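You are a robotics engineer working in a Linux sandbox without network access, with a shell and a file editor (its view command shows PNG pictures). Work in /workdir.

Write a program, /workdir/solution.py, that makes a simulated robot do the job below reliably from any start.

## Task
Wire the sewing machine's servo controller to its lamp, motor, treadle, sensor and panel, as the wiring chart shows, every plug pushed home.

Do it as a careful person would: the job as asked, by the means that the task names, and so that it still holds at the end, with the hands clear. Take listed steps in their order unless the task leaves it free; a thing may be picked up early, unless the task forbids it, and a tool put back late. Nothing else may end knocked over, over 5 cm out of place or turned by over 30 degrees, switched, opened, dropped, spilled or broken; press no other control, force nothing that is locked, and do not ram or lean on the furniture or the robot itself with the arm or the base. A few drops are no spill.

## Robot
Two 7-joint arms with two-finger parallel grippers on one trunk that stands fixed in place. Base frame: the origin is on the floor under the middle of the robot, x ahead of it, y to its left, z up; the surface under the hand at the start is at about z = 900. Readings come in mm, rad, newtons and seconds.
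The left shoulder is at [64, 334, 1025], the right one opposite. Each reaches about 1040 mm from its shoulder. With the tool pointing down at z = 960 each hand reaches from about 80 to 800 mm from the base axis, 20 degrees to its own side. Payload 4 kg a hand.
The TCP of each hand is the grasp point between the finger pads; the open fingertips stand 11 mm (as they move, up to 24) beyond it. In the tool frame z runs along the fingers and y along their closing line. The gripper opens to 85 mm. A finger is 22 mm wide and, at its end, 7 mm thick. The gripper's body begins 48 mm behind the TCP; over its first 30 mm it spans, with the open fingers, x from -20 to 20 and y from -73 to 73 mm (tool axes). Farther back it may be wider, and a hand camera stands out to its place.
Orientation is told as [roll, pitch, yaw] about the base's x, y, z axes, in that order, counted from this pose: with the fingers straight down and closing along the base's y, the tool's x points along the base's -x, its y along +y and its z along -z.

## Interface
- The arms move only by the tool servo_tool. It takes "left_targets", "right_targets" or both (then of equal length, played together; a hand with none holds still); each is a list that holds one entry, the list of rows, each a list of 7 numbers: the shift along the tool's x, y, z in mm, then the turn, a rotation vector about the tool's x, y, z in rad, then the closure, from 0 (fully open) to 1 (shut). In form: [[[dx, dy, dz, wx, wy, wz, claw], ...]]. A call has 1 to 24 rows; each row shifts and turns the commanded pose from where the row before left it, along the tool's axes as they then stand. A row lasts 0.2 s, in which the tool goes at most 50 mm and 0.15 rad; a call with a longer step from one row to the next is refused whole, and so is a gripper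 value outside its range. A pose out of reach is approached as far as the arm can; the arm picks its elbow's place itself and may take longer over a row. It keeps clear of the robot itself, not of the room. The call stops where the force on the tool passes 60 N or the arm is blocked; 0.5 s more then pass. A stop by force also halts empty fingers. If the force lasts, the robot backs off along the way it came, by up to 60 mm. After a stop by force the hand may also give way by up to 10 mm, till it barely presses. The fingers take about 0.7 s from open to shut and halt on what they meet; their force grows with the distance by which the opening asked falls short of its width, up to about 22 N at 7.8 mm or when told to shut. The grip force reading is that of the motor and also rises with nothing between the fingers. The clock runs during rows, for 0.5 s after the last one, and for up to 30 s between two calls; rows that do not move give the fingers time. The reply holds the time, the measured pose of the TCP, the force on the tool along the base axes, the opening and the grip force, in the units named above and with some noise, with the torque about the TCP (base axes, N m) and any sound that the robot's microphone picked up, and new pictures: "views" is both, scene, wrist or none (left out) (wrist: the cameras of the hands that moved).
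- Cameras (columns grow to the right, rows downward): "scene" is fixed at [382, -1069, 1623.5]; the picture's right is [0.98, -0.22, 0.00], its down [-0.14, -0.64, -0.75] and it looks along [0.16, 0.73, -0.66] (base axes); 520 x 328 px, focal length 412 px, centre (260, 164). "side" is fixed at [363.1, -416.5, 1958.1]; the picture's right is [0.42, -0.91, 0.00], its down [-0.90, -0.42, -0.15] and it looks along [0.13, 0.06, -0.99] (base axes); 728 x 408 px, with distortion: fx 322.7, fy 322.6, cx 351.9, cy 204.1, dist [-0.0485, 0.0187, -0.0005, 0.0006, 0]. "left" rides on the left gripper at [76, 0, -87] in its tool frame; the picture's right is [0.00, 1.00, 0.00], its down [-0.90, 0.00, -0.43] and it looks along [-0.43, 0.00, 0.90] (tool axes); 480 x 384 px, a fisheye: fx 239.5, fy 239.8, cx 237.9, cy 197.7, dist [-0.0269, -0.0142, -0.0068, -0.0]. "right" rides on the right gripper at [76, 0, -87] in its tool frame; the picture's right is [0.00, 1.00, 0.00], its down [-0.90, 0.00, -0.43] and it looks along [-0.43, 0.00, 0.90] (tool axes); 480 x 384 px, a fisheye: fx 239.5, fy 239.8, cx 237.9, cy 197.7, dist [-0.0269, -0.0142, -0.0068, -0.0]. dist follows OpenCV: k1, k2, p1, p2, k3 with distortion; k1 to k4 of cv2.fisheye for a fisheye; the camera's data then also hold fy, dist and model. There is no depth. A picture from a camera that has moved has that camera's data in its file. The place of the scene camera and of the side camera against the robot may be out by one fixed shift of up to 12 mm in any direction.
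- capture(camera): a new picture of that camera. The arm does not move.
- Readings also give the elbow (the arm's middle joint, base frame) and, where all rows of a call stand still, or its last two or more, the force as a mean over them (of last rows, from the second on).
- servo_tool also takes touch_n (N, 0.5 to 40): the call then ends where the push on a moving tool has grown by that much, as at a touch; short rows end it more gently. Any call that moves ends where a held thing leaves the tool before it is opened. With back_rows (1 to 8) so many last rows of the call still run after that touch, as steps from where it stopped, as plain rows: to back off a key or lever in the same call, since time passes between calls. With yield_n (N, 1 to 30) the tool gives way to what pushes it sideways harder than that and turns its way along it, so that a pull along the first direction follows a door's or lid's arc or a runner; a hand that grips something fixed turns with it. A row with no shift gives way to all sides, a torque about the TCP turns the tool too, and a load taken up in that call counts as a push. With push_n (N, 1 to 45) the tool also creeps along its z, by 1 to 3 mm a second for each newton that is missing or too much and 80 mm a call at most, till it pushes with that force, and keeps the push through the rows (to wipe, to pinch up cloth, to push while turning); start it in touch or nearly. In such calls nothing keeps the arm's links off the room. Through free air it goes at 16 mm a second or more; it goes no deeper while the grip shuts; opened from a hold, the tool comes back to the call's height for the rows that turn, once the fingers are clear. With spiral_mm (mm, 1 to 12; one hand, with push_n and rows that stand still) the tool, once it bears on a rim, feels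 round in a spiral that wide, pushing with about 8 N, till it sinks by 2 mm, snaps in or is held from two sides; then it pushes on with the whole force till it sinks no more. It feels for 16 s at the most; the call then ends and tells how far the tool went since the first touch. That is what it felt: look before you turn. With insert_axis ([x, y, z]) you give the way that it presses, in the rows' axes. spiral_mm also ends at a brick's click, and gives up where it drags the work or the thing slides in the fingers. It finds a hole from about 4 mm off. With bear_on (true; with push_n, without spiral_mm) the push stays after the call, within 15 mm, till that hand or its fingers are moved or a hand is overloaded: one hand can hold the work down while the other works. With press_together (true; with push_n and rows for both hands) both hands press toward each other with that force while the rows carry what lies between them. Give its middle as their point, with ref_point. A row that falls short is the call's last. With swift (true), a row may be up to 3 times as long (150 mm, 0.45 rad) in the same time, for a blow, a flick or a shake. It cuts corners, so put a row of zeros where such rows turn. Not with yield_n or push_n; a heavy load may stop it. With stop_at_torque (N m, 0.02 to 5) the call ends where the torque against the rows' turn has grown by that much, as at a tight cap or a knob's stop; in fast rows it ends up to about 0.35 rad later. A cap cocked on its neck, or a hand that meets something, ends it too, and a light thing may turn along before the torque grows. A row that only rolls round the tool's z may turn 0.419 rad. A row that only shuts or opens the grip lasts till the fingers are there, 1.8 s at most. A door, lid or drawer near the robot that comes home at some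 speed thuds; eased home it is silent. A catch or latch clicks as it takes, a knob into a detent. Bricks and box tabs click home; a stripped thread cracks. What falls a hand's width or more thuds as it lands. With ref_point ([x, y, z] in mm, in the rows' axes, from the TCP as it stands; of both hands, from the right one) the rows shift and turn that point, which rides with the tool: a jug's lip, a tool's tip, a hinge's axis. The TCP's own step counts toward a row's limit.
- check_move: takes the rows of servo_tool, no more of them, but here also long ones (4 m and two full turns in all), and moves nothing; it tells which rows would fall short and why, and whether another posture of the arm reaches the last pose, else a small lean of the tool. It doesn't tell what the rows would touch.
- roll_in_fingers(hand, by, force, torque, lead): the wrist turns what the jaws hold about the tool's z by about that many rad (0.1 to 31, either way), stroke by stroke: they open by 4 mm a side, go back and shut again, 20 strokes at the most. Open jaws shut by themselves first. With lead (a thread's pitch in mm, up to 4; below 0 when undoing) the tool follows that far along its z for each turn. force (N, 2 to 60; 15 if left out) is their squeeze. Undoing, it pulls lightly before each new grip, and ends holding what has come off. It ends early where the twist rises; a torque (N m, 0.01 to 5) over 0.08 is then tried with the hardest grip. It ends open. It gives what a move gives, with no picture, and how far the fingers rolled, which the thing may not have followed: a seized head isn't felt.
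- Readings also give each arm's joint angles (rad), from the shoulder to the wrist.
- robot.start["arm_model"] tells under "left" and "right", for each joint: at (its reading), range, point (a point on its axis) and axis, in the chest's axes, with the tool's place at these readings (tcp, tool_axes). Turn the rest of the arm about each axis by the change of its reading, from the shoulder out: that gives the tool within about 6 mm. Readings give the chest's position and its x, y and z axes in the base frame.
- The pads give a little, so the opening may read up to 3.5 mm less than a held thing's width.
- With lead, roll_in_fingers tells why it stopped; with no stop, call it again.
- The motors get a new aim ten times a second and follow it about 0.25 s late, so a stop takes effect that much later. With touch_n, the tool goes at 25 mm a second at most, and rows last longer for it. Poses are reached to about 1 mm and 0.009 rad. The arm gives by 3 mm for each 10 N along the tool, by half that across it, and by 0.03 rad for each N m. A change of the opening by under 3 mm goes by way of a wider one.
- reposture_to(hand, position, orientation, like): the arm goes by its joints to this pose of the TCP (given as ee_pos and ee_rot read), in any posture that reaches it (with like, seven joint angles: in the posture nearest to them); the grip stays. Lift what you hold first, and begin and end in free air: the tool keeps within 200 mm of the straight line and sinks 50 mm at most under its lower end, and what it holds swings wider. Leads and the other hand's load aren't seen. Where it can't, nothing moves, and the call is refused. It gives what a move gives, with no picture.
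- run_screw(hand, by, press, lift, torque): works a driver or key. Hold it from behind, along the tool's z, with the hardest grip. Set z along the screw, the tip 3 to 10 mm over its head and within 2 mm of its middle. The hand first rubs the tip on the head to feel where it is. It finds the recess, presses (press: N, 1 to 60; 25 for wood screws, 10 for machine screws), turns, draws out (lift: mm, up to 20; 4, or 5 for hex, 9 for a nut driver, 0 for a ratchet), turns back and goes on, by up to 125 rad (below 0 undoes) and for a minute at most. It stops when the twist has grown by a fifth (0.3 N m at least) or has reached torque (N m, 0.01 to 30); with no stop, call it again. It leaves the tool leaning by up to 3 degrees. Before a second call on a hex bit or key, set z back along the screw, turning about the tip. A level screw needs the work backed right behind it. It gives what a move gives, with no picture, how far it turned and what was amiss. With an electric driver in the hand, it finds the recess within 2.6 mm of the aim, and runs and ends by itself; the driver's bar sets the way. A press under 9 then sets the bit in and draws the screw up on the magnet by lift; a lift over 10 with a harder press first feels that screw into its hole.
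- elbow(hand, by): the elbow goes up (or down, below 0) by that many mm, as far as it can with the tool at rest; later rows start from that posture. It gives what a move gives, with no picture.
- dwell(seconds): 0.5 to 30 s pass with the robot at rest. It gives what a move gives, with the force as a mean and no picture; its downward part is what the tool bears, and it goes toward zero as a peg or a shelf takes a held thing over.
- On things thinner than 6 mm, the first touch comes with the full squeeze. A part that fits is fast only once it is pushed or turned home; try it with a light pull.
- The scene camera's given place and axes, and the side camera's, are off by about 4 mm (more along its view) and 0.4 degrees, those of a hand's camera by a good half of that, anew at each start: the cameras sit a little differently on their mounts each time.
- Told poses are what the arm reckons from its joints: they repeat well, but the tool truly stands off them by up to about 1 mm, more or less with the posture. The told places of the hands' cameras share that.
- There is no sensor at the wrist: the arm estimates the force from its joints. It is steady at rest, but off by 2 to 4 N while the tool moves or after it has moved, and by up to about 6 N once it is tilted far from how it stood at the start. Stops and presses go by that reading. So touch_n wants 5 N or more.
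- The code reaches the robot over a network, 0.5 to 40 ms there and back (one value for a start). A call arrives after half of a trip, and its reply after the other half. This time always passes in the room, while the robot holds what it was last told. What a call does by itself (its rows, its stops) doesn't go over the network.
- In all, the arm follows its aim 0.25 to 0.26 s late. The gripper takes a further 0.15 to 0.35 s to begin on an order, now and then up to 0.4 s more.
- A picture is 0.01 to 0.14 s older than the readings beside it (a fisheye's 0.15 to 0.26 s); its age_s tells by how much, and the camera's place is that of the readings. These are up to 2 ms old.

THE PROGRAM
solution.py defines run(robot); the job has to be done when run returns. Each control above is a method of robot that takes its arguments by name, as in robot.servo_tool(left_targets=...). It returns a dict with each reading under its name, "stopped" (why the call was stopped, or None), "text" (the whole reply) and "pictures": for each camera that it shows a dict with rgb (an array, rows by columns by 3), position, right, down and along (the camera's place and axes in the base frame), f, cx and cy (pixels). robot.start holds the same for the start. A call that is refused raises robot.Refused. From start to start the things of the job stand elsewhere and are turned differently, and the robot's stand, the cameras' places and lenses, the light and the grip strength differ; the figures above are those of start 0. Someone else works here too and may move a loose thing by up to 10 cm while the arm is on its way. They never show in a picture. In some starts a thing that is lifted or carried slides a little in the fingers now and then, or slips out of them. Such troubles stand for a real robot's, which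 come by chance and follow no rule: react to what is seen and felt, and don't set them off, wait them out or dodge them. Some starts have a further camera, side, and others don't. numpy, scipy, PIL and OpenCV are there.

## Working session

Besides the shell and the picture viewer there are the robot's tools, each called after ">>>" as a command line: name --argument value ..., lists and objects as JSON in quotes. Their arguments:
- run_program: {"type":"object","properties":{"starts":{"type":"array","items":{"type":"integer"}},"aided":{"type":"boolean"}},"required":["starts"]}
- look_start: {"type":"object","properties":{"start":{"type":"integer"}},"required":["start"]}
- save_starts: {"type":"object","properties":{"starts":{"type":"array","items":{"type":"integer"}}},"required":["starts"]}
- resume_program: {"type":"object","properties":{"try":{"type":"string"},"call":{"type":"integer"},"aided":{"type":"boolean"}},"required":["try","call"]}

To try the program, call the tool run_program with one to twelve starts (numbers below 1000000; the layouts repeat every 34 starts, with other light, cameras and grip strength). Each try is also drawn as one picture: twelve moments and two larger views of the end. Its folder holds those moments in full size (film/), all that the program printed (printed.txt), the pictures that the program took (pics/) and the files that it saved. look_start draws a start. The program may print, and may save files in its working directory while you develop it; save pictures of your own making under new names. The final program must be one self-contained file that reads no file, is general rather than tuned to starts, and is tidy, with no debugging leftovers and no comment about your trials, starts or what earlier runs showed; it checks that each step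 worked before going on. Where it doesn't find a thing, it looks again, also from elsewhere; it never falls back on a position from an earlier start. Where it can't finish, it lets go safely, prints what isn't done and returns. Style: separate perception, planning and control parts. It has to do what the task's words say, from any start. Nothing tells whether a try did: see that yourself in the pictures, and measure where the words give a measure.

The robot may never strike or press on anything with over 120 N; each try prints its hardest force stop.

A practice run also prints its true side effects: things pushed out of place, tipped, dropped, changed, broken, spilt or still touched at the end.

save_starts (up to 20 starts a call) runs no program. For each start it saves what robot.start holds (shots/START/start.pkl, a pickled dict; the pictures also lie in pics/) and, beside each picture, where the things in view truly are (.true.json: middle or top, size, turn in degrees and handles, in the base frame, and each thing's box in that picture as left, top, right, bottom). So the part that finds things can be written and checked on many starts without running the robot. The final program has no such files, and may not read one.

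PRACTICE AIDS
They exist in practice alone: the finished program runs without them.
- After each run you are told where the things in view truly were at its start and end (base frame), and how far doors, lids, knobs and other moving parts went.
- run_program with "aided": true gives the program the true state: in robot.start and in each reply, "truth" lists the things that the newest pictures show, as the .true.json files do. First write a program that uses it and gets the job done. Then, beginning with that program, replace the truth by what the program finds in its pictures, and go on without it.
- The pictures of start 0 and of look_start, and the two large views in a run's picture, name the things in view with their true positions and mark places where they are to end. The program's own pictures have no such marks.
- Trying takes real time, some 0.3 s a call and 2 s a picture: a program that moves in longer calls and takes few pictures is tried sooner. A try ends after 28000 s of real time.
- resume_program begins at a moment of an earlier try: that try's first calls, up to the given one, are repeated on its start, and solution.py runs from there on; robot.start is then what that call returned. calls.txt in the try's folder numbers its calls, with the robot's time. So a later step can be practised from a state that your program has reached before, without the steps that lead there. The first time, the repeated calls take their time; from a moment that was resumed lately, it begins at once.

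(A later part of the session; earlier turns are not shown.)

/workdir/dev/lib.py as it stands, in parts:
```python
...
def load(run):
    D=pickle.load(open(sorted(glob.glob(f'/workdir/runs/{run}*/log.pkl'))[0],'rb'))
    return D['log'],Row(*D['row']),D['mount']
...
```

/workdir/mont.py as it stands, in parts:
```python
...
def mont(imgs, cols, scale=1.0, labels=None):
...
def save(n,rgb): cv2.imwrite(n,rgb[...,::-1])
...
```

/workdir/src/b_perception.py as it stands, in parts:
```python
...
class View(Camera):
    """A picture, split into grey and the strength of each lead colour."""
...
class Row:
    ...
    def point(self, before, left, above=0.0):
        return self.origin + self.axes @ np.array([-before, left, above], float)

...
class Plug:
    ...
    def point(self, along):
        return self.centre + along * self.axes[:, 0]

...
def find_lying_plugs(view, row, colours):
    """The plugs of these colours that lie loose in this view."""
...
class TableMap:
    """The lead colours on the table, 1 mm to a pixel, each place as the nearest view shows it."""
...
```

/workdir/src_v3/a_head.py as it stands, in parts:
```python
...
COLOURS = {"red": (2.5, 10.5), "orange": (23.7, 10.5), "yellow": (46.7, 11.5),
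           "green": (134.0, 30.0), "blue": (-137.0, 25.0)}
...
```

```bash
cd /workdir && sed -n 1,330p src/d_control.py
```

```text
# ======================================================================================
# Control
# ======================================================================================

FULL_OPENING = 85.2
NO_MOVE = np.zeros(3)
# A posture of the right arm in which its wrist has room to turn both ways.
WORK_POINTS = np.array([[420.0, -320.0, 1180.0], [470.0, -400.0, 1200.0], [390.0, -480.0, 1190.0]])
WORK_POSTURE = [-1.73, 0.3, -2.11, 1.69, -2.74, -1.29, -0.41]
ELBOW_SWING = 0.7
GENTLE = 8.0                # the push at which a move among the leads stops
ARM_STIFFNESS = 2.3         # N for each mm, toward the fronts
AIM_OFFSETS = [(0.0, 0.0), (0.0, 1.5), (0.0, -1.5), (1.3, 0.0), (-1.3, 0.0)]
MAX_SETBACKS = 30
LOG, SAID, STATES = [], [], {}  #DBG
NAIVE, RESUME, START, DROPS = False, None, None, 0  #DBG


class Trouble(Exception):
    """A step that did not work."""


class OutOfReach(Trouble):
    """The arm's posture keeps it from a pose."""


class Arm:
    """One arm, moved by its grip point."""

    def __init__(self, robot, side):
        self.robot, self.side = robot, side
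        self.opening = FULL_OPENING
        self.grip_offset = np.array([0.0, 0.0, GRIP_DEPTH])
        self.heard_pop = False
        model = robot.start["arm_model"][side]
        self.shoulder = np.add(model["point"][1], robot.start["chest position"])
        self.wrist_depth = np.linalg.norm(np.subtract(model["tcp"], model["point"][5]))
        self.note(robot.start)

    def note(self, reply):
        def reading(name):
            return np.array(reply[f"{self.side}_{name}"], float)

        self.axes = Rotation.from_euler("xyz", reading("ee_rot")).as_matrix() @ POINTING_DOWN
        self.point = reading("ee_pos") + self.axes @ self.grip_offset
        self.force = reading("force")
        self.width = float(reading("gripper_width"))
        self.elbow = reading("elbow")
        self.text = reply.get("text", "")
        self.stopped = reply.get("stopped")
        self.heard_pop |= "pop" in self.text
        self.calls = getattr(self, "calls", -1) + 1  #DBG
        say.clock = reply["clock"]  #DBG
        for line in self.text.split("\n") if self.calls else []:  #DBG
            if not line.startswith(("clock", "left", "right", "chest", "pictures", "truth", "stopped")) and "snap" not in line: say("   >>", line[:200])  #DBG
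        if self.stopped: say("   STOP c%d" % (self.calls + 1), self.stopped[:110], self.point, self.force, self.width)  #DBG

    def order(self, control, **arguments):
        try:
            self.note(control(**arguments))
        except self.robot.Refused as refusal:
            raise OutOfReach(f"the {self.side} arm refused a move: {refusal}") from refusal

    def shift(self, shift=NO_MOVE, rotation=NO_MOVE, step=40.0, rest=0, **options):
        """Shifts the grip point in a straight line and turns the hand about it."""
        count = max(1, math.ceil(max(np.linalg.norm(shift) / step, np.linalg.norm(rotation) / 0.14)))
        closure = 1.0 - self.opening / FULL_OPENING
        rows, axes = [], self.axes
        for _ in range(count):
            turned = turn(rotation / count) @ axes
            stride = shift / count - (turned - axes) @ self.grip_offset
            rows.append([*(stride @ axes), *(rotation / count @ axes), closure])
            axes = turned
        rows = np.array(rows + [[0.0] * 6 + [closure]] * rest).tolist()
        for first in range(0, len(rows), 24):
            self.order(self.robot.servo_tool, **{f"{self.side}_targets": [rows[first:first + 24]]}, **options)
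            if self.stopped:
                break

    def go(self, point, axes=None, **options):
        axes = self.axes if axes is None else axes
        self.shift(point - self.point, turn_between(self.axes, axes), **options)
        if self.stopped:
            raise Trouble(f"the {self.side} arm: {self.stopped}")

    def go_gently(self, point, axes=None):
        self.go(point, axes, step=5.0, touch_n=GENTLE)

    def is_at(self, point, axes, within):
        return (np.linalg.norm(point - self.point) < within
                and np.linalg.norm(turn_between(self.axes, axes)) < 0.02 * within)

    def settle(self, point, axes, within=0.6):
        """Goes there and corrects what the arm falls short by."""
        for _ in range(4):
            if self.is_at(point, axes, within):
                return
            self.go(point, axes, step=15.0, rest=1)
        if not self.is_at(point, axes, 4.0):
            raise OutOfReach(f"the {self.side} arm does not reach {point.round()}")

    def travel(self, point, axes, **options):
        """Goes there in short legs, between which the elbow is kept swung outward."""
        start, start_axes = self.point, self.axes
        rotation = turn_between(start_axes, axes)
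        bearings = [math.atan2(y, x) for x, y, _ in np.array([start, point]) - self.shoulder]
        legs = math.ceil(max(np.linalg.norm(point - start) / 130.0, np.linalg.norm(rotation) / 0.7,
                             np.ptp(bearings) / 0.22, 1))
        for share in np.arange(1, legs + 1) / legs:
            self.tend_elbow()
            self.go(start + share * (point - start), turn(share * rotation) @ start_axes,
                    rest=int(share == 1), **options)
        self.settle(point, axes, within=4.0)

    def tend_elbow(self):
        reach = unit(self.point - (GRIP_DEPTH + self.wrist_depth) * self.axes[:, 2] - self.shoulder)
        top = unit(UP - reach * reach[2])
        up, out = np.array([top, np.cross(reach, top)]) @ (self.elbow - self.shoulder)
        swing = math.atan2(out, up)
        if abs(swing - ELBOW_SWING) > 0.25 and swing > 0.0:
            rise = (math.hypot(up, out) * math.cos(ELBOW_SWING) - up) * top[2]
            self.order(self.robot.elbow, hand=self.side, by=float(rise))
        if swing <= 0.15: say("SWING", swing)  #DBG

    def take_work_posture(self):
        """Where the arm finds no way into that posture, it tries from other places."""
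        for start in (self.point, *WORK_POINTS[::-1]):
            self.go(start)
            for end in WORK_POINTS:
                with contextlib.suppress(OutOfReach):
                    return self.order(self.robot.reposture_to, hand=self.side, position=end.tolist(),
                                      orientation=[0.0, -LEAN, 0.0], like=WORK_POSTURE)
                say("REFUSED posture", start, end)  #DBG

    def set_opening(self, opening):
        self.opening = opening
        self.shift(rest=3)

    def picture(self, label=""):
        reply = self.robot.capture(camera=self.side)
        self.heard_pop |= "pop" in reply["text"]
        self.calls += 1  #DBG
        LOG.append((label, reply["pictures"][self.side], self.point, self.axes, reply.get("truth"), self.calls + 1))  #DBG
        return reply["pictures"][self.side]

    def own(self, plug):
        """A plug's pose in the hand's axes; placed() is the inverse."""
        return Plug(plug.colour, (plug.centre - self.point) @ self.axes, self.axes.T @ plug.axes)

    def placed(self, held):
        return Plug(held.colour, self.point + self.axes @ held.centre, self.axes @ held.axes)

    def recentre(self, plug):
        """Moves the grip point toward where the camera sees the middle between the pads."""
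        aside = 0.7 * self.own(plug).centre[1]
        self.grip_offset[1] += aside
        self.point = self.point + aside * self.axes[:, 1]


def say(*what):  #DBG
    SAID.append("[%5.0f #%d] " % (getattr(say, "clock", 0), len(LOG)) + " ".join(map(str, what)))  #DBG


class Wirer:
    """The steps of the job, and what is known of the bench."""

    def __init__(self, robot):
        self.robot = robot
        self.arm = Arm(robot, "right")
        self.mount = np.zeros(6)
        self.row = None
        self.wiring = {}
        self.done = {}          # for each filled socket, its plug as seen once it was home
        self.in_doubt = False   # whether a plug may not be home after all
        self.loose = []
        self.failures = {socket: 0 for socket in SOCKETS}
        self.held = None        # the plug between the fingers, in the hand's axes
        self.aside = None       # the hand's pose for putting it down if it cannot be plugged in

    def at_height(self, point, height):
        return np.array([point[0], point[1], self.row.table_z + height])

    def go_over(self, before, left, height, heading=0.0, lean=LEAN):
        self.arm.travel(self.at_height(self.row.point(before, left), height),
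                        hand_axes(self.row.yaw + heading, lean))

    def look_down(self, before, left):
        """Brings the camera nearly over this place."""
        self.go_over(max(before - 40, 28.0), left, TRAVEL_HEIGHT + 10 * (before < 40), lean=LEAN / 2)

    def things(self):
        return fixed_things(self.row, self.done)

    def wanted(self):
        """The colours of the sockets that are still empty."""
        return [colour for socket, colour in self.wiring.items() if socket not in self.done]

    # ------------------------------------------------------------ looking

    def view(self, label=""):
        if self.row: STATES[self.arm.calls + 1] = self.state()  #DBG
        return View(self.arm.picture(label), self.mount)

    def state(self):  #DBG
        return dict(row=(self.row.origin.tolist(), float(self.row.yaw)), mount=self.mount.tolist(), done=[s.name for s in self.done], offset=self.arm.grip_offset.tolist())  #DBG

    def find_devices(self):
        for x, y in ((420, -320), (400, -270), (400, -370), (470, -300), (350, -340)):
            self.arm.travel(np.array([x, y, 1130.0]), hand_axes(0.0))
            self.row = find_row(self.view("row"))
            if self.row:
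                return
        raise Trouble("the controller was not found")

    def read_wiring(self):
        for before, left, height, lean in ((170, -20, 260, 0.9), (200, -60, 280, 1.0), (130, -40, 250, 0.8)):
            self.go_over(before, left, height, lean=lean)
            colours = read_chart(self.view("chart"), self.row)
            if colours:
                self.wiring = wiring_from(colours)
                return
        raise Trouble("the chart could not be read")

    def survey(self):
        """Goes along the fronts to measure the sockets, the camera's mount and the plugs."""
        places = [(150, 220, 175), (70, 255, 92), (75, 170, 92, -0.6), (65, 60, 92), (150, 0, 175),
                  (75, -100, 92, 0.6), (65, -210, 92), (65, -300, 92), (150, -220, 175)]
        pictures = []
        for aside in (20, -20, 0):
            for place in places:
                self.go_over(*place)
                pictures.append(self.arm.picture("survey"))
            self.row, self.mount, seen = calibrate(pictures, self.row)
            say("seen", len(seen))  #DBG
            places = [(55, socket.left + aside, 85) for socket in SOCKETS if socket not in seen]
            if not places:
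                break
        if len(seen) < 7:
            raise Trouble("the sockets were not found")
        for picture in pictures[:9:4]:
            self.remember(View(picture, self.mount))

    def remember(self, view):
        """Brings the list of loose plugs up to date, and returns those in the view."""
        found = find_lying_plugs(view, self.row, set(self.wanted()))
        found.sort(key=lambda plug: -plug.support)
        old = sorted(self.loose, key=lambda plug: bool(view.shows(view.project(plug.centre), 0.1)))
        self.loose = []
        for plug in found + old:
            twins = [other for other in self.loose if other.colour == plug.colour]
            if (len(twins) < self.wanted().count(plug.colour)
                    and all(np.linalg.norm(twin.centre - plug.centre) > 17 for twin in twins)):
                self.loose.append(plug)
        return found

    def forget(self, colour):
        self.loose = [plug for plug in self.loose if plug.colour != colour]

    def look_round(self, first_left):
        """Looks over the table, from more places while a loose plug is missing; closely if all are."""
        lefts = sorted((220, 0, -220), key=lambda left: abs(left - first_left))
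        for left in [np.clip(first_left, -260, 220)] + lefts:
            self.go_over(150, left, 175)
            self.remember(self.view("round"))
            if len(self.loose) == len(self.wanted()):
                return
        for before, left in itertools.product((30, 190), range(300, -401, -100)):
            if not self.loose:
                self.look_down(before, left)
                self.remember(self.view("search"))

    def look_closely(self, plug):
        """Looks at a lying plug from above on both sides and from behind; returns it and the views."""
        views, sightings = [], []
        side = math.copysign(48.0, (self.arm.point - plug.centre) @ self.row.axes[:, 1])
        for aside in (side, -side, 0.0):
            before, left, _ = self.row.place_of(plug.centre)
            if aside:
                self.look_down(before, left + aside)
            else:
                heading = np.clip(plug.heading, -0.8, 0.8)
                self.go_over(max(before + 32 * math.cos(heading), 50.0), left - 32 * math.sin(heading),
                             CARRY_HEIGHT + 12, heading)
            views.append(self.view("side" if aside else "hover"))
            found = [other for other in self.remember(views[-1]) if other.colour == plug.colour]
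            if found:
                nearest = min(found, key=lambda other: np.linalg.norm(other.centre - plug.centre))
                height = max(nearest.centre[2], plug.centre[2]) - self.row.table_z
                if np.linalg.norm((nearest.centre - plug.centre)[:2]) < 32 + height:
                    plug = nearest
                    sightings.append(plug)
        plug = locate_plug(views, sightings or [plug], self.row.table_z)
        say("hover", self.row.place_of(plug.centre), np.degrees(Rotation.from_matrix(plug.axes).as_euler("xyz")), round(plug.support, 2), [round(s.support, 2) for s in sightings])  #DBG
        if not sightings or plug.support < 0.3:
            raise Trouble(f"the {plug.colour} plug is not where it was")
        return plug, views

    def look_at_seat(self, socket):
        """The plug in the socket as it looks from above, or None."""
        self.look_down(BODY[0], socket.left)
        view = self.view("inspect")
        home = self.row.seated(socket, self.wiring[socket])
        plug = fit_seated_plug(view, home)
        say("seat", socket.name, (plug.centre - home.centre) @ home.axes, np.degrees(turn_between(home.axes, plug.axes)), round(plug.support, 2))  #DBG
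        return plug if plug.support > 0.4 and is_solid(view, plug) else None

    # ------------------------------------------------------------ taking and putting down

    def grip(self, plug, grasp):
        """Comes down along the fingers, follows the grasp's path and shuts them."""
        arm = self.arm
        entry, *rest = grasp.path
        down = grasp.axes[:, 2]
        arm.opening = 0.0 if grasp.sweeps else grasp.hold.opening
        arm.go(entry + down * (self.row.table_z + CARRY_HEIGHT + 8 - entry[2]) / down[2], grasp.axes,
               step=20, rest=3 * grasp.sweeps)
        arm.go(entry - 16 * down, grasp.axes, step=12)
        arm.go_gently(entry, grasp.axes)
        for point in rest:
            if not arm.is_at(point, grasp.axes, 1.0):
                arm.go_gently(point, grasp.axes)
            if not arm.opening:
                arm.set_opening(grasp.hold.opening)
        if rest: self.view("down")  #DBG
        arm.set_opening(0.0)
        say("shut", arm.width, arm.force, arm.point - grasp.path[-1])  #DBG
        if arm.width < 1.5:
            raise Trouble(f"the fingers missed the {plug.colour} plug")
```

```bash
cd /workdir && sed -n 330,600p src/d_control.py; cat dev/t_cross.py; cat dev/top.py; cat dev/lib.py
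```

```text
            raise Trouble(f"the fingers missed the {plug.colour} plug")
        self.held = arm.own(plug)

    def lift(self, exit_points, socket):
        """Draws the gripped plug out, raises it and checks that nothing else came with it."""
        arm, plug = self.arm, self.held
        if not 17.0 < arm.width < 20.5:
            raise Trouble(f"the fingers did not shut on the {plug.colour} plug's sides alone")
        self.held = squared(self.held)
        for point in exit_points:
            arm.go_gently(point)
        arm.go_gently(self.at_height(arm.point, CARRY_HEIGHT))
        view = self.view("lifted")
        self.check_grip(view, socket)
        if is_cable_caught(view, arm.placed(self.held)):
            raise Trouble(f"another cable is caught on the {plug.colour} plug")
        if is_cable_caught.share: say("caught", is_cable_caught.share)  #DBG

    def check_grip(self, view, socket):
        """Measures anew how the plug sits in the fingers."""
        arm = self.arm
        guess = arm.placed(self.held)
        plug = fit_held_plug(view, guess)
        say("grip", self.arm.width, (plug.centre - guess.centre) @ guess.axes, np.degrees(turn_between(guess.axes, plug.axes) @ guess.axes), round(plug.support, 2))  #DBG
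        if arm.width < 14.0 or plug.support < 0.4:
            raise Trouble(f"the {plug.colour} plug has slipped")
        if plug.support > 0.85:
            arm.recentre(plug)
        self.held = arm.own(plug)
        if not can_push_home(self.held, self.row.seated(socket), self.things()):
            raise Trouble(f"the {plug.colour} plug has slid in the fingers")

    def put_down(self):
        """Carries the held plug to its free spot, or drags it there if it has not been lifted."""
        arm, row = self.arm, self.row
        point, axes = self.aside
        before, left, above = row.place_of(arm.point)
        if arm.point[2] > row.table_z + SWEEP_HEIGHT + 5:
            arm.go(row.point(max(before, TRAVEL_BEFORE - 15), left, above), step=5)
            arm.go_gently(self.at_height(arm.point, CARRY_HEIGHT))
            arm.travel(self.at_height(point, CARRY_HEIGHT), axes, touch_n=GENTLE)
        arm.go_gently(point, axes)

    def lay_flat(self, failures):
        """Puts the held plug, which stood on its edge, down on its side."""
        arm = self.arm
        point, upright = self.aside
        self.put_down()
        arm.go_gently(self.at_height(point, SWEEP_HEIGHT + 2))
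        arm.go_gently(*plan_roll(point, upright, self.things(), self.row.table_z, failures))
        self.held = None
        arm.set_opening(NARROW_OPENING - 3)
        arm.go(arm.point - 35 * arm.axes[:, 2], step=6)
        arm.go(self.at_height(arm.point, CARRY_HEIGHT + 20), upright)

    def let_go(self):
        """Puts down what the hand holds, opens it and raises it."""
        arm = self.arm
        if self.held and arm.width > 1.5:
            try:
                self.put_down()
            except Trouble as trouble:
                print(trouble)
                say("TROUBLE in put_down", trouble)  #DBG
            self.view("put")  #DBG
        self.held = None
        if arm.width < NARROW_OPENING or not arm.opening:
            arm.set_opening(max(NARROW_OPENING, arm.width + 6))
        rise = max(0.0, self.row.table_z + TRAVEL_HEIGHT - arm.point[2])
        arm.shift(rise / arm.axes[2, 2] * arm.axes[:, 2], step=12)

    # ------------------------------------------------------------ plugging in

    def carry_to(self, socket):
        arm, row = self.arm, self.row
        axes = pose_for(self.held, NO_MOVE, row.axes)[1]
        before, left, _ = row.place_of(arm.point)
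        if before < TRAVEL_BEFORE - 10:
            arm.go_gently(self.at_height(row.point(TRAVEL_BEFORE, left), CARRY_HEIGHT))
        if DROPS and LUCK.random() < DROPS:  #DBG
            share = LUCK.random(); arm.travel(arm.point + share * (self.at_height(row.point(TRAVEL_BEFORE, socket.left), CARRY_HEIGHT) - arm.point), axes, touch_n=GENTLE)  #DBG
            arm.set_opening(NARROW_OPENING); self.held = None; raise Trouble("practice: let go in the air")  #DBG
        arm.travel(self.at_height(row.point(TRAVEL_BEFORE, socket.left), CARRY_HEIGHT), axes, touch_n=GENTLE)

    def line_up(self, socket):
        """Holds the plug before the socket; returns the socket's mouth as the same picture shows it."""
        arm, row, connector = self.arm, self.row, socket.connector
        centre = row.point(BODY[0] + connector.length + STANDOFF, socket.left)
        arm.go(*pose_for(self.held, centre, row.axes), step=8, rest=1)
        view = self.view("standoff")
        self.check_grip(view, socket)
        mouth = find_socket(view, row, socket, 2.5,
                            (min(9.0, connector.width / 2 + 4), connector.height / 2 + 2.5))
        say("socket", None if mouth is None else mouth - row.mouth(socket), round(find_socket.score, 2))  #DBG
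        return row.mouth(socket) if mouth is None else mouth

    def push_home(self, mouth, length):
        """Pushes the held plug in until it snaps and bears; tells whether it did."""
        arm, inward = self.arm, self.row.axes[:, 0]
        arm.settle(*pose_for(self.held, mouth - (BODY[0] + length + 3.0) * inward, self.row.axes))
        say("ready", arm.placed(self.held).point(BODY[0] + length) - mouth)  #DBG
        unloaded = arm.force
        snapped = False
        trace = []  #DBG
        for stride in [7.5, length - 3.0] + [2.5] * 7:
            felt = arm.force - unloaded
            sideways = felt - inward * (felt @ inward)
            arm.shift(stride * inward + 0.1 * sideways * (np.linalg.norm(sideways) > 3), step=2.5)
            snapped |= "snap" in arm.text
            push = (unloaded - arm.force) @ inward
            gap = (mouth - arm.placed(self.held).point(BODY[0])) @ inward
            trace.append("%.1f/%.0f%s" % (gap, push, "*" * ("snap" in arm.text)))  #DBG
            if arm.stopped or push > (15 if snapped else 9 if gap > length - 1.5 else 26):
                break
        say("push", " ".join(trace), arm.force - unloaded, arm.placed(self.held).point(BODY[0]) - mouth, "" if snapped else "NOSNAP")  #DBG
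        arm.shift(-push / ARM_STIFFNESS * inward, step=4)
        return snapped

    def plug_in(self, socket):
        arm, row = self.arm, self.row
        for left, up in AIM_OFFSETS:
            mouth = self.line_up(socket) + row.axes @ [0.0, left, up]
            if self.push_home(mouth, socket.connector.length):
                break
            arm.shift(-(socket.connector.length + 5) * row.axes[:, 0], step=4)
        else:
            raise Trouble(f"the {self.held.colour} plug does not go into {socket.name}")
        self.held = None
        self.done[socket] = home = row.seated(socket, self.wiring[socket])
        self.let_go()
        plug = self.look_at_seat(socket)
        if plug and sits_like(plug, home, 4.0, 0.1):
            self.done[socket] = plug
        else:
            self.in_doubt = True

    def wire(self, plug, socket):
        """Plugs it in, or, where it cannot be taken as it lies, drags it into the open."""
        say("JOB", plug.colour, socket.name, self.row.place_of(plug.centre)[:2], round(math.degrees(plug.heading)))  #DBG
        row = self.row
        plug, views = self.look_closely(plug)
        tail = trace_tail(views, plug, row.table_z)
        cables = find_cables(views, plug, tail, row.table_z)
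        others = [other for other in self.loose if np.linalg.norm(other.centre - plug.centre) > 17]
        things = np.vstack([self.things(), body_points(others)])
        grasp = plan_grasp(plug, tail, cables, things, row.table_z, self.failures[socket])
        if not grasp:
            raise Trouble(f"there is no room for the hand at the {plug.colour} plug")
        self.aside = plan_aside(views, plug, grasp, self.things(), row)
        g = grasp; say("TUG" if g.hold.is_tug else "grasp", len(cables), "entry", (g.path[0] - plug.centre) @ plug.axes, "grip", (g.path[-1] - plug.centre) @ plug.axes, "skew", round(wrapped(g.hold.heading - plug.heading), 1), "sweeps" * g.sweeps, "exit", [round(np.linalg.norm(p - g.path[-1])) for p in plan_exit(plug, grasp, cables, self.done, row)], "merit", round(g.merit, 1))  #DBG
        self.grip(plug, grasp)
        if grasp.hold.is_tug:
            raise Trouble(f"the {plug.colour} plug has to be dragged into the open")
        if abs(self.arm.width - 2 * BODY[2]) < 1.0:
            self.lay_flat(self.failures[socket])
            raise Trouble(f"the {plug.colour} plug stood on its edge")
        self.lift(plan_exit(plug, grasp, cables, self.done, row), socket)
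        self.carry_to(socket)
        self.plug_in(socket)

    def push_in_again(self, plug, socket):
        """Takes a plug that has come partly out of its socket and plugs it in anew."""
        self.go_over(50, socket.left, TRAVEL_HEIGHT)
        axes = hand_axes(self.row.yaw)
        self.aside = self.at_height(self.row.point(110, socket.left), HIGH_GRIP_HEIGHT), axes
        hold = Hold(plug.point(GRIP_ALONG), self.row.yaw, NARROW_OPENING, 0.0, False)
        self.in_doubt = True
        self.grip(plug, Grasp(hold, axes, [hold.point]))
        self.held = squared(self.held)
        self.plug_in(socket)

    def inspect(self):
        """Looks at the seated plugs and pushes in those that have moved; tells whether none had."""
        self.arm.heard_pop = self.in_doubt = False
        all_home = True
        for socket in sorted(self.done, key=lambda socket: -socket.left):
            plug = self.look_at_seat(socket)
            if plug: say("moved", socket.name, (plug.centre - self.done[socket].centre) @ self.row.axes, round(math.degrees(plug.heading - self.done[socket].heading), 1))  #DBG
            if not (plug and sits_like(plug, self.done[socket], 1.2, 0.06)):
                say("UNSEATED", socket.name)  #DBG
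                all_home = False
                if plug:
                    self.push_in_again(plug, socket)
                else:
                    del self.done[socket]
        return all_home

    # ------------------------------------------------------------ the whole job

    def reluctance(self, plug, socket):
        if NAIVE: return 10 * ["red", "yellow", "green", "orange", "blue"].index(plug.colour)  #DBG
        return 0.3 * self.failures[socket] + np.linalg.norm(plug.centre - self.arm.point) / 3000

    def get_ready(self):
        if RESUME:  #DBG
            self.row = Row(np.array(RESUME["row"][0]), RESUME["row"][1]); self.mount = np.array(RESUME["mount"]); self.arm.grip_offset = np.array(RESUME["offset"])  #DBG
            self.wiring = wiring_from(["yellow", "red", "green", "orange", "blue"]); self.done = {s: self.row.seated(s, self.wiring[s]) for s in SOCKETS if s.name in RESUME["done"]}  #DBG
            self.arm.opening = self.arm.width; return self.let_go()  #DBG
        Arm(self.robot, "left").go(np.array([360.0, 330.0, 1210.0]), hand_axes(0.5, 0.0))
        self.arm.take_work_posture()
        self.find_devices()
        self.read_wiring()
        self.survey()

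    def recover(self, trouble):
        self.let_go()
        if isinstance(trouble, OutOfReach):
            self.arm.shift((WORK_POINTS[0, 2] - self.arm.point[2]) * UP)
            self.arm.go(WORK_POINTS[0], hand_axes(0.0))
            self.arm.take_work_posture()

    def work(self):
        """Wires one plug after the other until an inspection finds them all home."""
        last_left, setbacks = -220.0, 0
        while setbacks < MAX_SETBACKS:
            socket = None
            try:
                if self.arm.heard_pop or self.in_doubt or not self.wanted():
                    if not self.inspect():
                        raise Trouble("a plug had come out")
                    if not self.wanted():
                        return
                self.look_round(last_left)
                job = next_job(self.loose, self.wiring, self.done, self.row, self.reluctance)
                if not job:
                    setbacks += MAX_SETBACKS // 4
                    raise Trouble("no loose plug is in sight")
                plug, socket = job
                last_left = (self.row.place_of(plug.centre)[1] + socket.left) / 2
                self.wire(plug, socket)
            except Trouble as trouble:
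                say("TROUBLE", trouble)  #DBG
                setbacks += 1
                if socket:
                    self.failures[socket] += 1
                self.recover(trouble)
            if socket:
                self.forget(self.wiring[socket])

    def stand_clear(self):
        self.let_go()
        self.go_over(170, -60, 240)


def run(robot):
    np.set_printoptions(precision=1, suppress=True, linewidth=200)  #DBG
    if "arm_model" not in robot.start: robot.start.update(START)  #DBG
    global LUCK; LUCK = np.random.default_rng(int(robot.start["pictures"]["scene"]["rgb"].sum()) if "scene" in robot.start.get("pictures", {}) else 0)  #DBG
    wirer = Wirer(robot)
    try:
        wirer.get_ready()
        wirer.work()
        wirer.stand_clear()
    except Trouble as trouble:
        print(f"Stopped: {trouble}")
        if wirer.row:
            with contextlib.suppress(Trouble):
                wirer.let_go()
    finally:  #DBG
        pickle.dump(dict(log=LOG, states=STATES, row=wirer.row and (wirer.row.origin, wirer.row.yaw), mount=wirer.mount, start={k: robot.start[k] for k in ("arm_model", "chest position")}), open("log.pkl", "wb"))  #DBG
        open("say.txt", "w").write("\n".join(SAID) + "\n")  #DBG
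    empty = [socket.name for socket in SOCKETS if socket not in wirer.done]
    print(f"Not wired: {', '.join(empty)}." if empty else "All plugs are home.")
from top import *
from t_lay import layout
import time
ims=[];lab=[]
W=wiring_from(['yellow','red','green','orange','blue'])
for n in map(int,sys.argv[1:]):
    P,row=layout(n); S=pickle.load(open(f'/workdir/shots/{n}/start.pkl','rb'))
    Vs=[View(S['pictures'][cam],np.zeros(6)) for cam in ('left','right')]
    for V in Vs: V.shows=lambda px,V=V: pixels_at(ndimage.minimum_filter(V.grey,1).astype(np.float32),px)>0
    T=[TableMap([V],row) for V in Vs]; M=T[0]
    for c in COLOURS: M.mask[c]=np.where((np.arange(860)+M.corner[1]>-230)[:,None],T[0].mask[c],T[1].mask[c])
    real=TableMap; TableMap=lambda *a:M; t=time.time()
    import lib; lib.TableMap=TableMap
    C,X=trace_leads(Vs,row,P); lib.TableMap=TableMap=real
    h=plan_unhooking(C,X,900); tr=trapping_pairs(C,X)
    done=set(); seq=[]
    while P:
        p,s=next_job(P,W,done,row,tr,lambda p,s:0); P=[q for q in P if q is not p]; done.add(s); seq.append(p.colour[0]+(s.name[-1] if 'port' in s.name else 'D'))
    print(n,[f'{x.upper[0]}/{x.lower[0]}{x.twist:+.1f}' for x in X],h and h[0].colour,tr or '',*(seq if tr else []))
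    if h or tr:
        col=dict(red=(255,0,0),orange=(255,140,0),yellow=(255,255,0),green=(0,200,0),blue=(60,60,255))
        im=sum(M.mask[c][...,None]*np.array(col[c]) for c in COLOURS).clip(0,255).astype(np.uint8).copy()
        for c in C: cv2.polylines(im,[(C[c]-M.corner).round().astype(np.int32)],False,(255,255,255),1)
        for p in h or []: cv2.line(im,*[tuple((p.point(a)[:2]-M.corner).round().astype(int).tolist()) for a in (15,-29)],(255,0,255),3)
        ims.append(cv2.resize(im.transpose(1,0,2)[::-1,::-1][:340],None,fx=.52,fy=.52,interpolation=cv2.INTER_AREA)); lab.append(str(n))
save('/workdir/v/a.png',mont(ims,3,1.0,lab))
from lib import *
def top(view,row,lefts=(380,-400),befores=(-10,330),step=1.0,z=2):
    P=plane_grid(row.point(0,0,z-SOCKET_HEIGHT),row.axes[:,1],-row.axes[:,0],np.arange(lefts[0],lefts[1],-step),np.arange(*befores,step))
    uv=view.project(P).astype(np.float32)
    return cv2.remap(view.picture['rgb'],uv,None,cv2.INTER_CUBIC)
if __name__=='__main__':
    ims=[];lab=[]
    for a in sys.argv[4:]:
        run,idx=a.split(':'); L,row,mount=load(run)
        for i in idx.split(','):
            ims.append(top(View(L[int(i)-1][1],mount),row,tuple(map(int,sys.argv[1].split(','))),step=float(sys.argv[2]))); lab.append(f'{run[9:]} {i}')
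    save('/workdir/v/a.png',mont(ims,int(sys.argv[3]),1.0,lab))
import sys
sys.path.insert(0,'/workdir')
from mont import *
from truth import *
import glob
exec(''.join(open(f).read() for f in sorted(glob.glob('/workdir/src/[a-c]*.py'))))
say=print
np.set_printoptions(precision=2,suppress=True,linewidth=200)
def draw_plug(V,plugs,scale=6,half=45):
    c=V.project(plugs[0].centre).round().astype(int)
    M=np.array([[-scale,0,scale*(c[0]+half)],[0,-scale,scale*(c[1]+half)]],float)
    im=cv2.warpAffine(V.picture['rgb'],M,(2*half*scale,)*2,flags=cv2.INTER_CUBIC)
    for p,col in zip(plugs,[(255,255,255),(255,0,255),(0,255,255)]):
        P,_,_=outline(V,p)
        for u in V.project(p.centre+P@p.axes.T): cv2.circle(im,tuple((M@np.r_[u,1]).round().astype(int).tolist()),1,col,-1)
    return im
def load(run):
    D=pickle.load(open(sorted(glob.glob(f'/workdir/runs/{run}*/log.pkl'))[0],'rb'))
    return D['log'],Row(*D['row']),D['mount']
def draw_cloud(plug,cables,table_z,extra=(),scale=3):
    im=np.full((200*scale,140*scale,3),40,np.uint8)
    A=heading_axes(plug.heading)
    def px(p):
        l=(p-plug.centre)@A; return (int((70-l[1])*scale),int((75-l[0])*scale))
    for p in cables[np.argsort(cables[:,2])]:
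        h=p[2]-table_z; c=(110,110,110) if h<=11 else tuple(int(v) for v in cv2.applyColorMap(np.uint8([[min(255,(h-11)*5.5)]]),cv2.COLORMAP_JET)[0,0,::-1])
        cv2.circle(im,px(p),2,c,-1)
    cv2.rectangle(im,px(plug.centre+A@[15,9.5,0]),px(plug.centre+A@[-15,-9.5,0]),(255,255,255),1); cv2.line(im,px(plug.point(-15)),px(plug.point(-29)),(255,255,255),3)
    for p in extra: cv2.circle(im,px(p),3,(255,0,255),-1)
    return im
```

```bash
cd /workdir && ls runs | tr '\n' ' '; echo; for r in runs/*/; do [ -f $r/log.pkl ] && echo -n "$(basename $r) "; done; echo; cat dev/t_lay.py | head -40; nproc; free -g
```

```text
003_start0 004_start0 005_start0 006_start0 007_start0 007_start20 007_start21 007_start4 008_start0 008_start20 008_start21 008_start4 009_start0 009_start20 010_start0 011_start0 011_start13 011_start20 011_start33 012_start13 012_start15 012_start20 012_start22 012_start26 012_start3 012_start33 012_start7 013_start12 013_start13 013_start14 013_start16 013_start22 013_start25 013_start33 013_start7 014_start0 014_start1 014_start2 014_start4 014_start5 014_start9 015_start2 015_start40 015_start42 015_start44 015_start45 015_start49 015_start5 015_start51 015_start52 015_start53 015_start55 015_start57 
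010_start0 011_start0 011_start13 011_start20 011_start33 012_start13 012_start15 012_start20 012_start22 012_start26 012_start3 012_start33 012_start7 013_start12 013_start13 013_start14 013_start16 013_start22 013_start25 013_start33 013_start7 014_start0 014_start1 014_start2 014_start4 014_start5 014_start9 015_start2 015_start40 015_start42 015_start44 015_start45 015_start49 015_start5 015_start51 015_start52 015_start53 015_start55 015_start57 
from lib import *
def layout(n):
    T=[t for t in truth(n) if 'plug' in t['name']]
    P=[lying_plug(t['name'].split()[0],t['centre'][:2],np.radians(t['yaw']+90),900) for t in T]
    x=min([f for f in (545,595,645) if f>=max(p.centre[0] for p in P)+35] or [645])
    m=np.mean([p.centre[1] for p in P])-12
    y=min((-268,-318,-368),key=lambda v:abs(v-m))
    return P,Row(np.array([x,y,947.3]))
if __name__=='__main__':
  for n in range(34):
    P,row=layout(n)
    P.sort(key=lambda p:-p.centre[1])
    print(n,int(row.origin[0]),int(row.origin[1]),' '.join('%s%d,%d/%d'%(p.colour[0],*row.place_of(p.centre)[[1,0]],np.degrees(p.heading)) for p in P))
2
               total        used        free      shared  buff/cache   available
Mem:               3           0           3           0           0           3
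Swap:              0           0           0
```

```bash
cd /workdir && export PYTHONPATH=/workdir/dev:$PYTHONPATH && cat > dev/t_cross2.py <<'E'
from top import *
import time
col=dict(red=(255,0,0),orange=(255,140,0),yellow=(255,255,0),green=(0,200,0),blue=(60,60,255))
def draw_map(M,C=None,h=None,X=(),f=.62):
    im=sum(M.mask[c][...,None]*np.array(col[c]) for c in COLOURS).clip(0,255).astype(np.uint8).copy()
    for c in C or []: cv2.polylines(im,[(C[c]-M.corner).round().astype(np.int32)],False,(255,255,255),1)
    for x in X: cv2.circle(im,tuple((x.point-M.corner).round().astype(int).tolist()),9,col[x.upper],1)
    for p in h or []: cv2.line(im,*[tuple((p.point(a)[:2]-M.corner).round().astype(int).tolist()) for a in (15,-29)],(255,0,255),3)
    return cv2.resize(im.transpose(1,0,2)[::-1,::-1][:360,60:-40],None,fx=f,fy=f,interpolation=cv2.INTER_AREA)
def survey_views(run):
    L,row,mount=load(run)
    pics=[l[1] for l in L if l[0]=='survey'][:9]
    return [View(p,mount) for p in pics],row
def found(Vs,row):
    P=[]
    for V in Vs[::4]:
        for p in find_lying_plugs(V,row,COLOURS):
            if all(np.linalg.norm(p.centre-q.centre)>17 for q in P if q.colour==p.colour): P.append(p)
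    return P
if __name__=='__main__':
  ims=[];lab=[]
  for run in sys.argv[1:]:
    Vs,row=survey_views(run)
    M=TableMap(Vs[::4],row)
    ims.append(draw_map(M)); lab.append(run)
  save('/workdir/v/a.png',mont(ims,3,1.0,lab))
E
python dev/t_cross2.py 014_start0 014_start1 015_start2 015_start40 015_start42 015_start49 013_start25 013_start33 013_start14 015_start55 015_start57 013_start13
```

```text
(no output)
```

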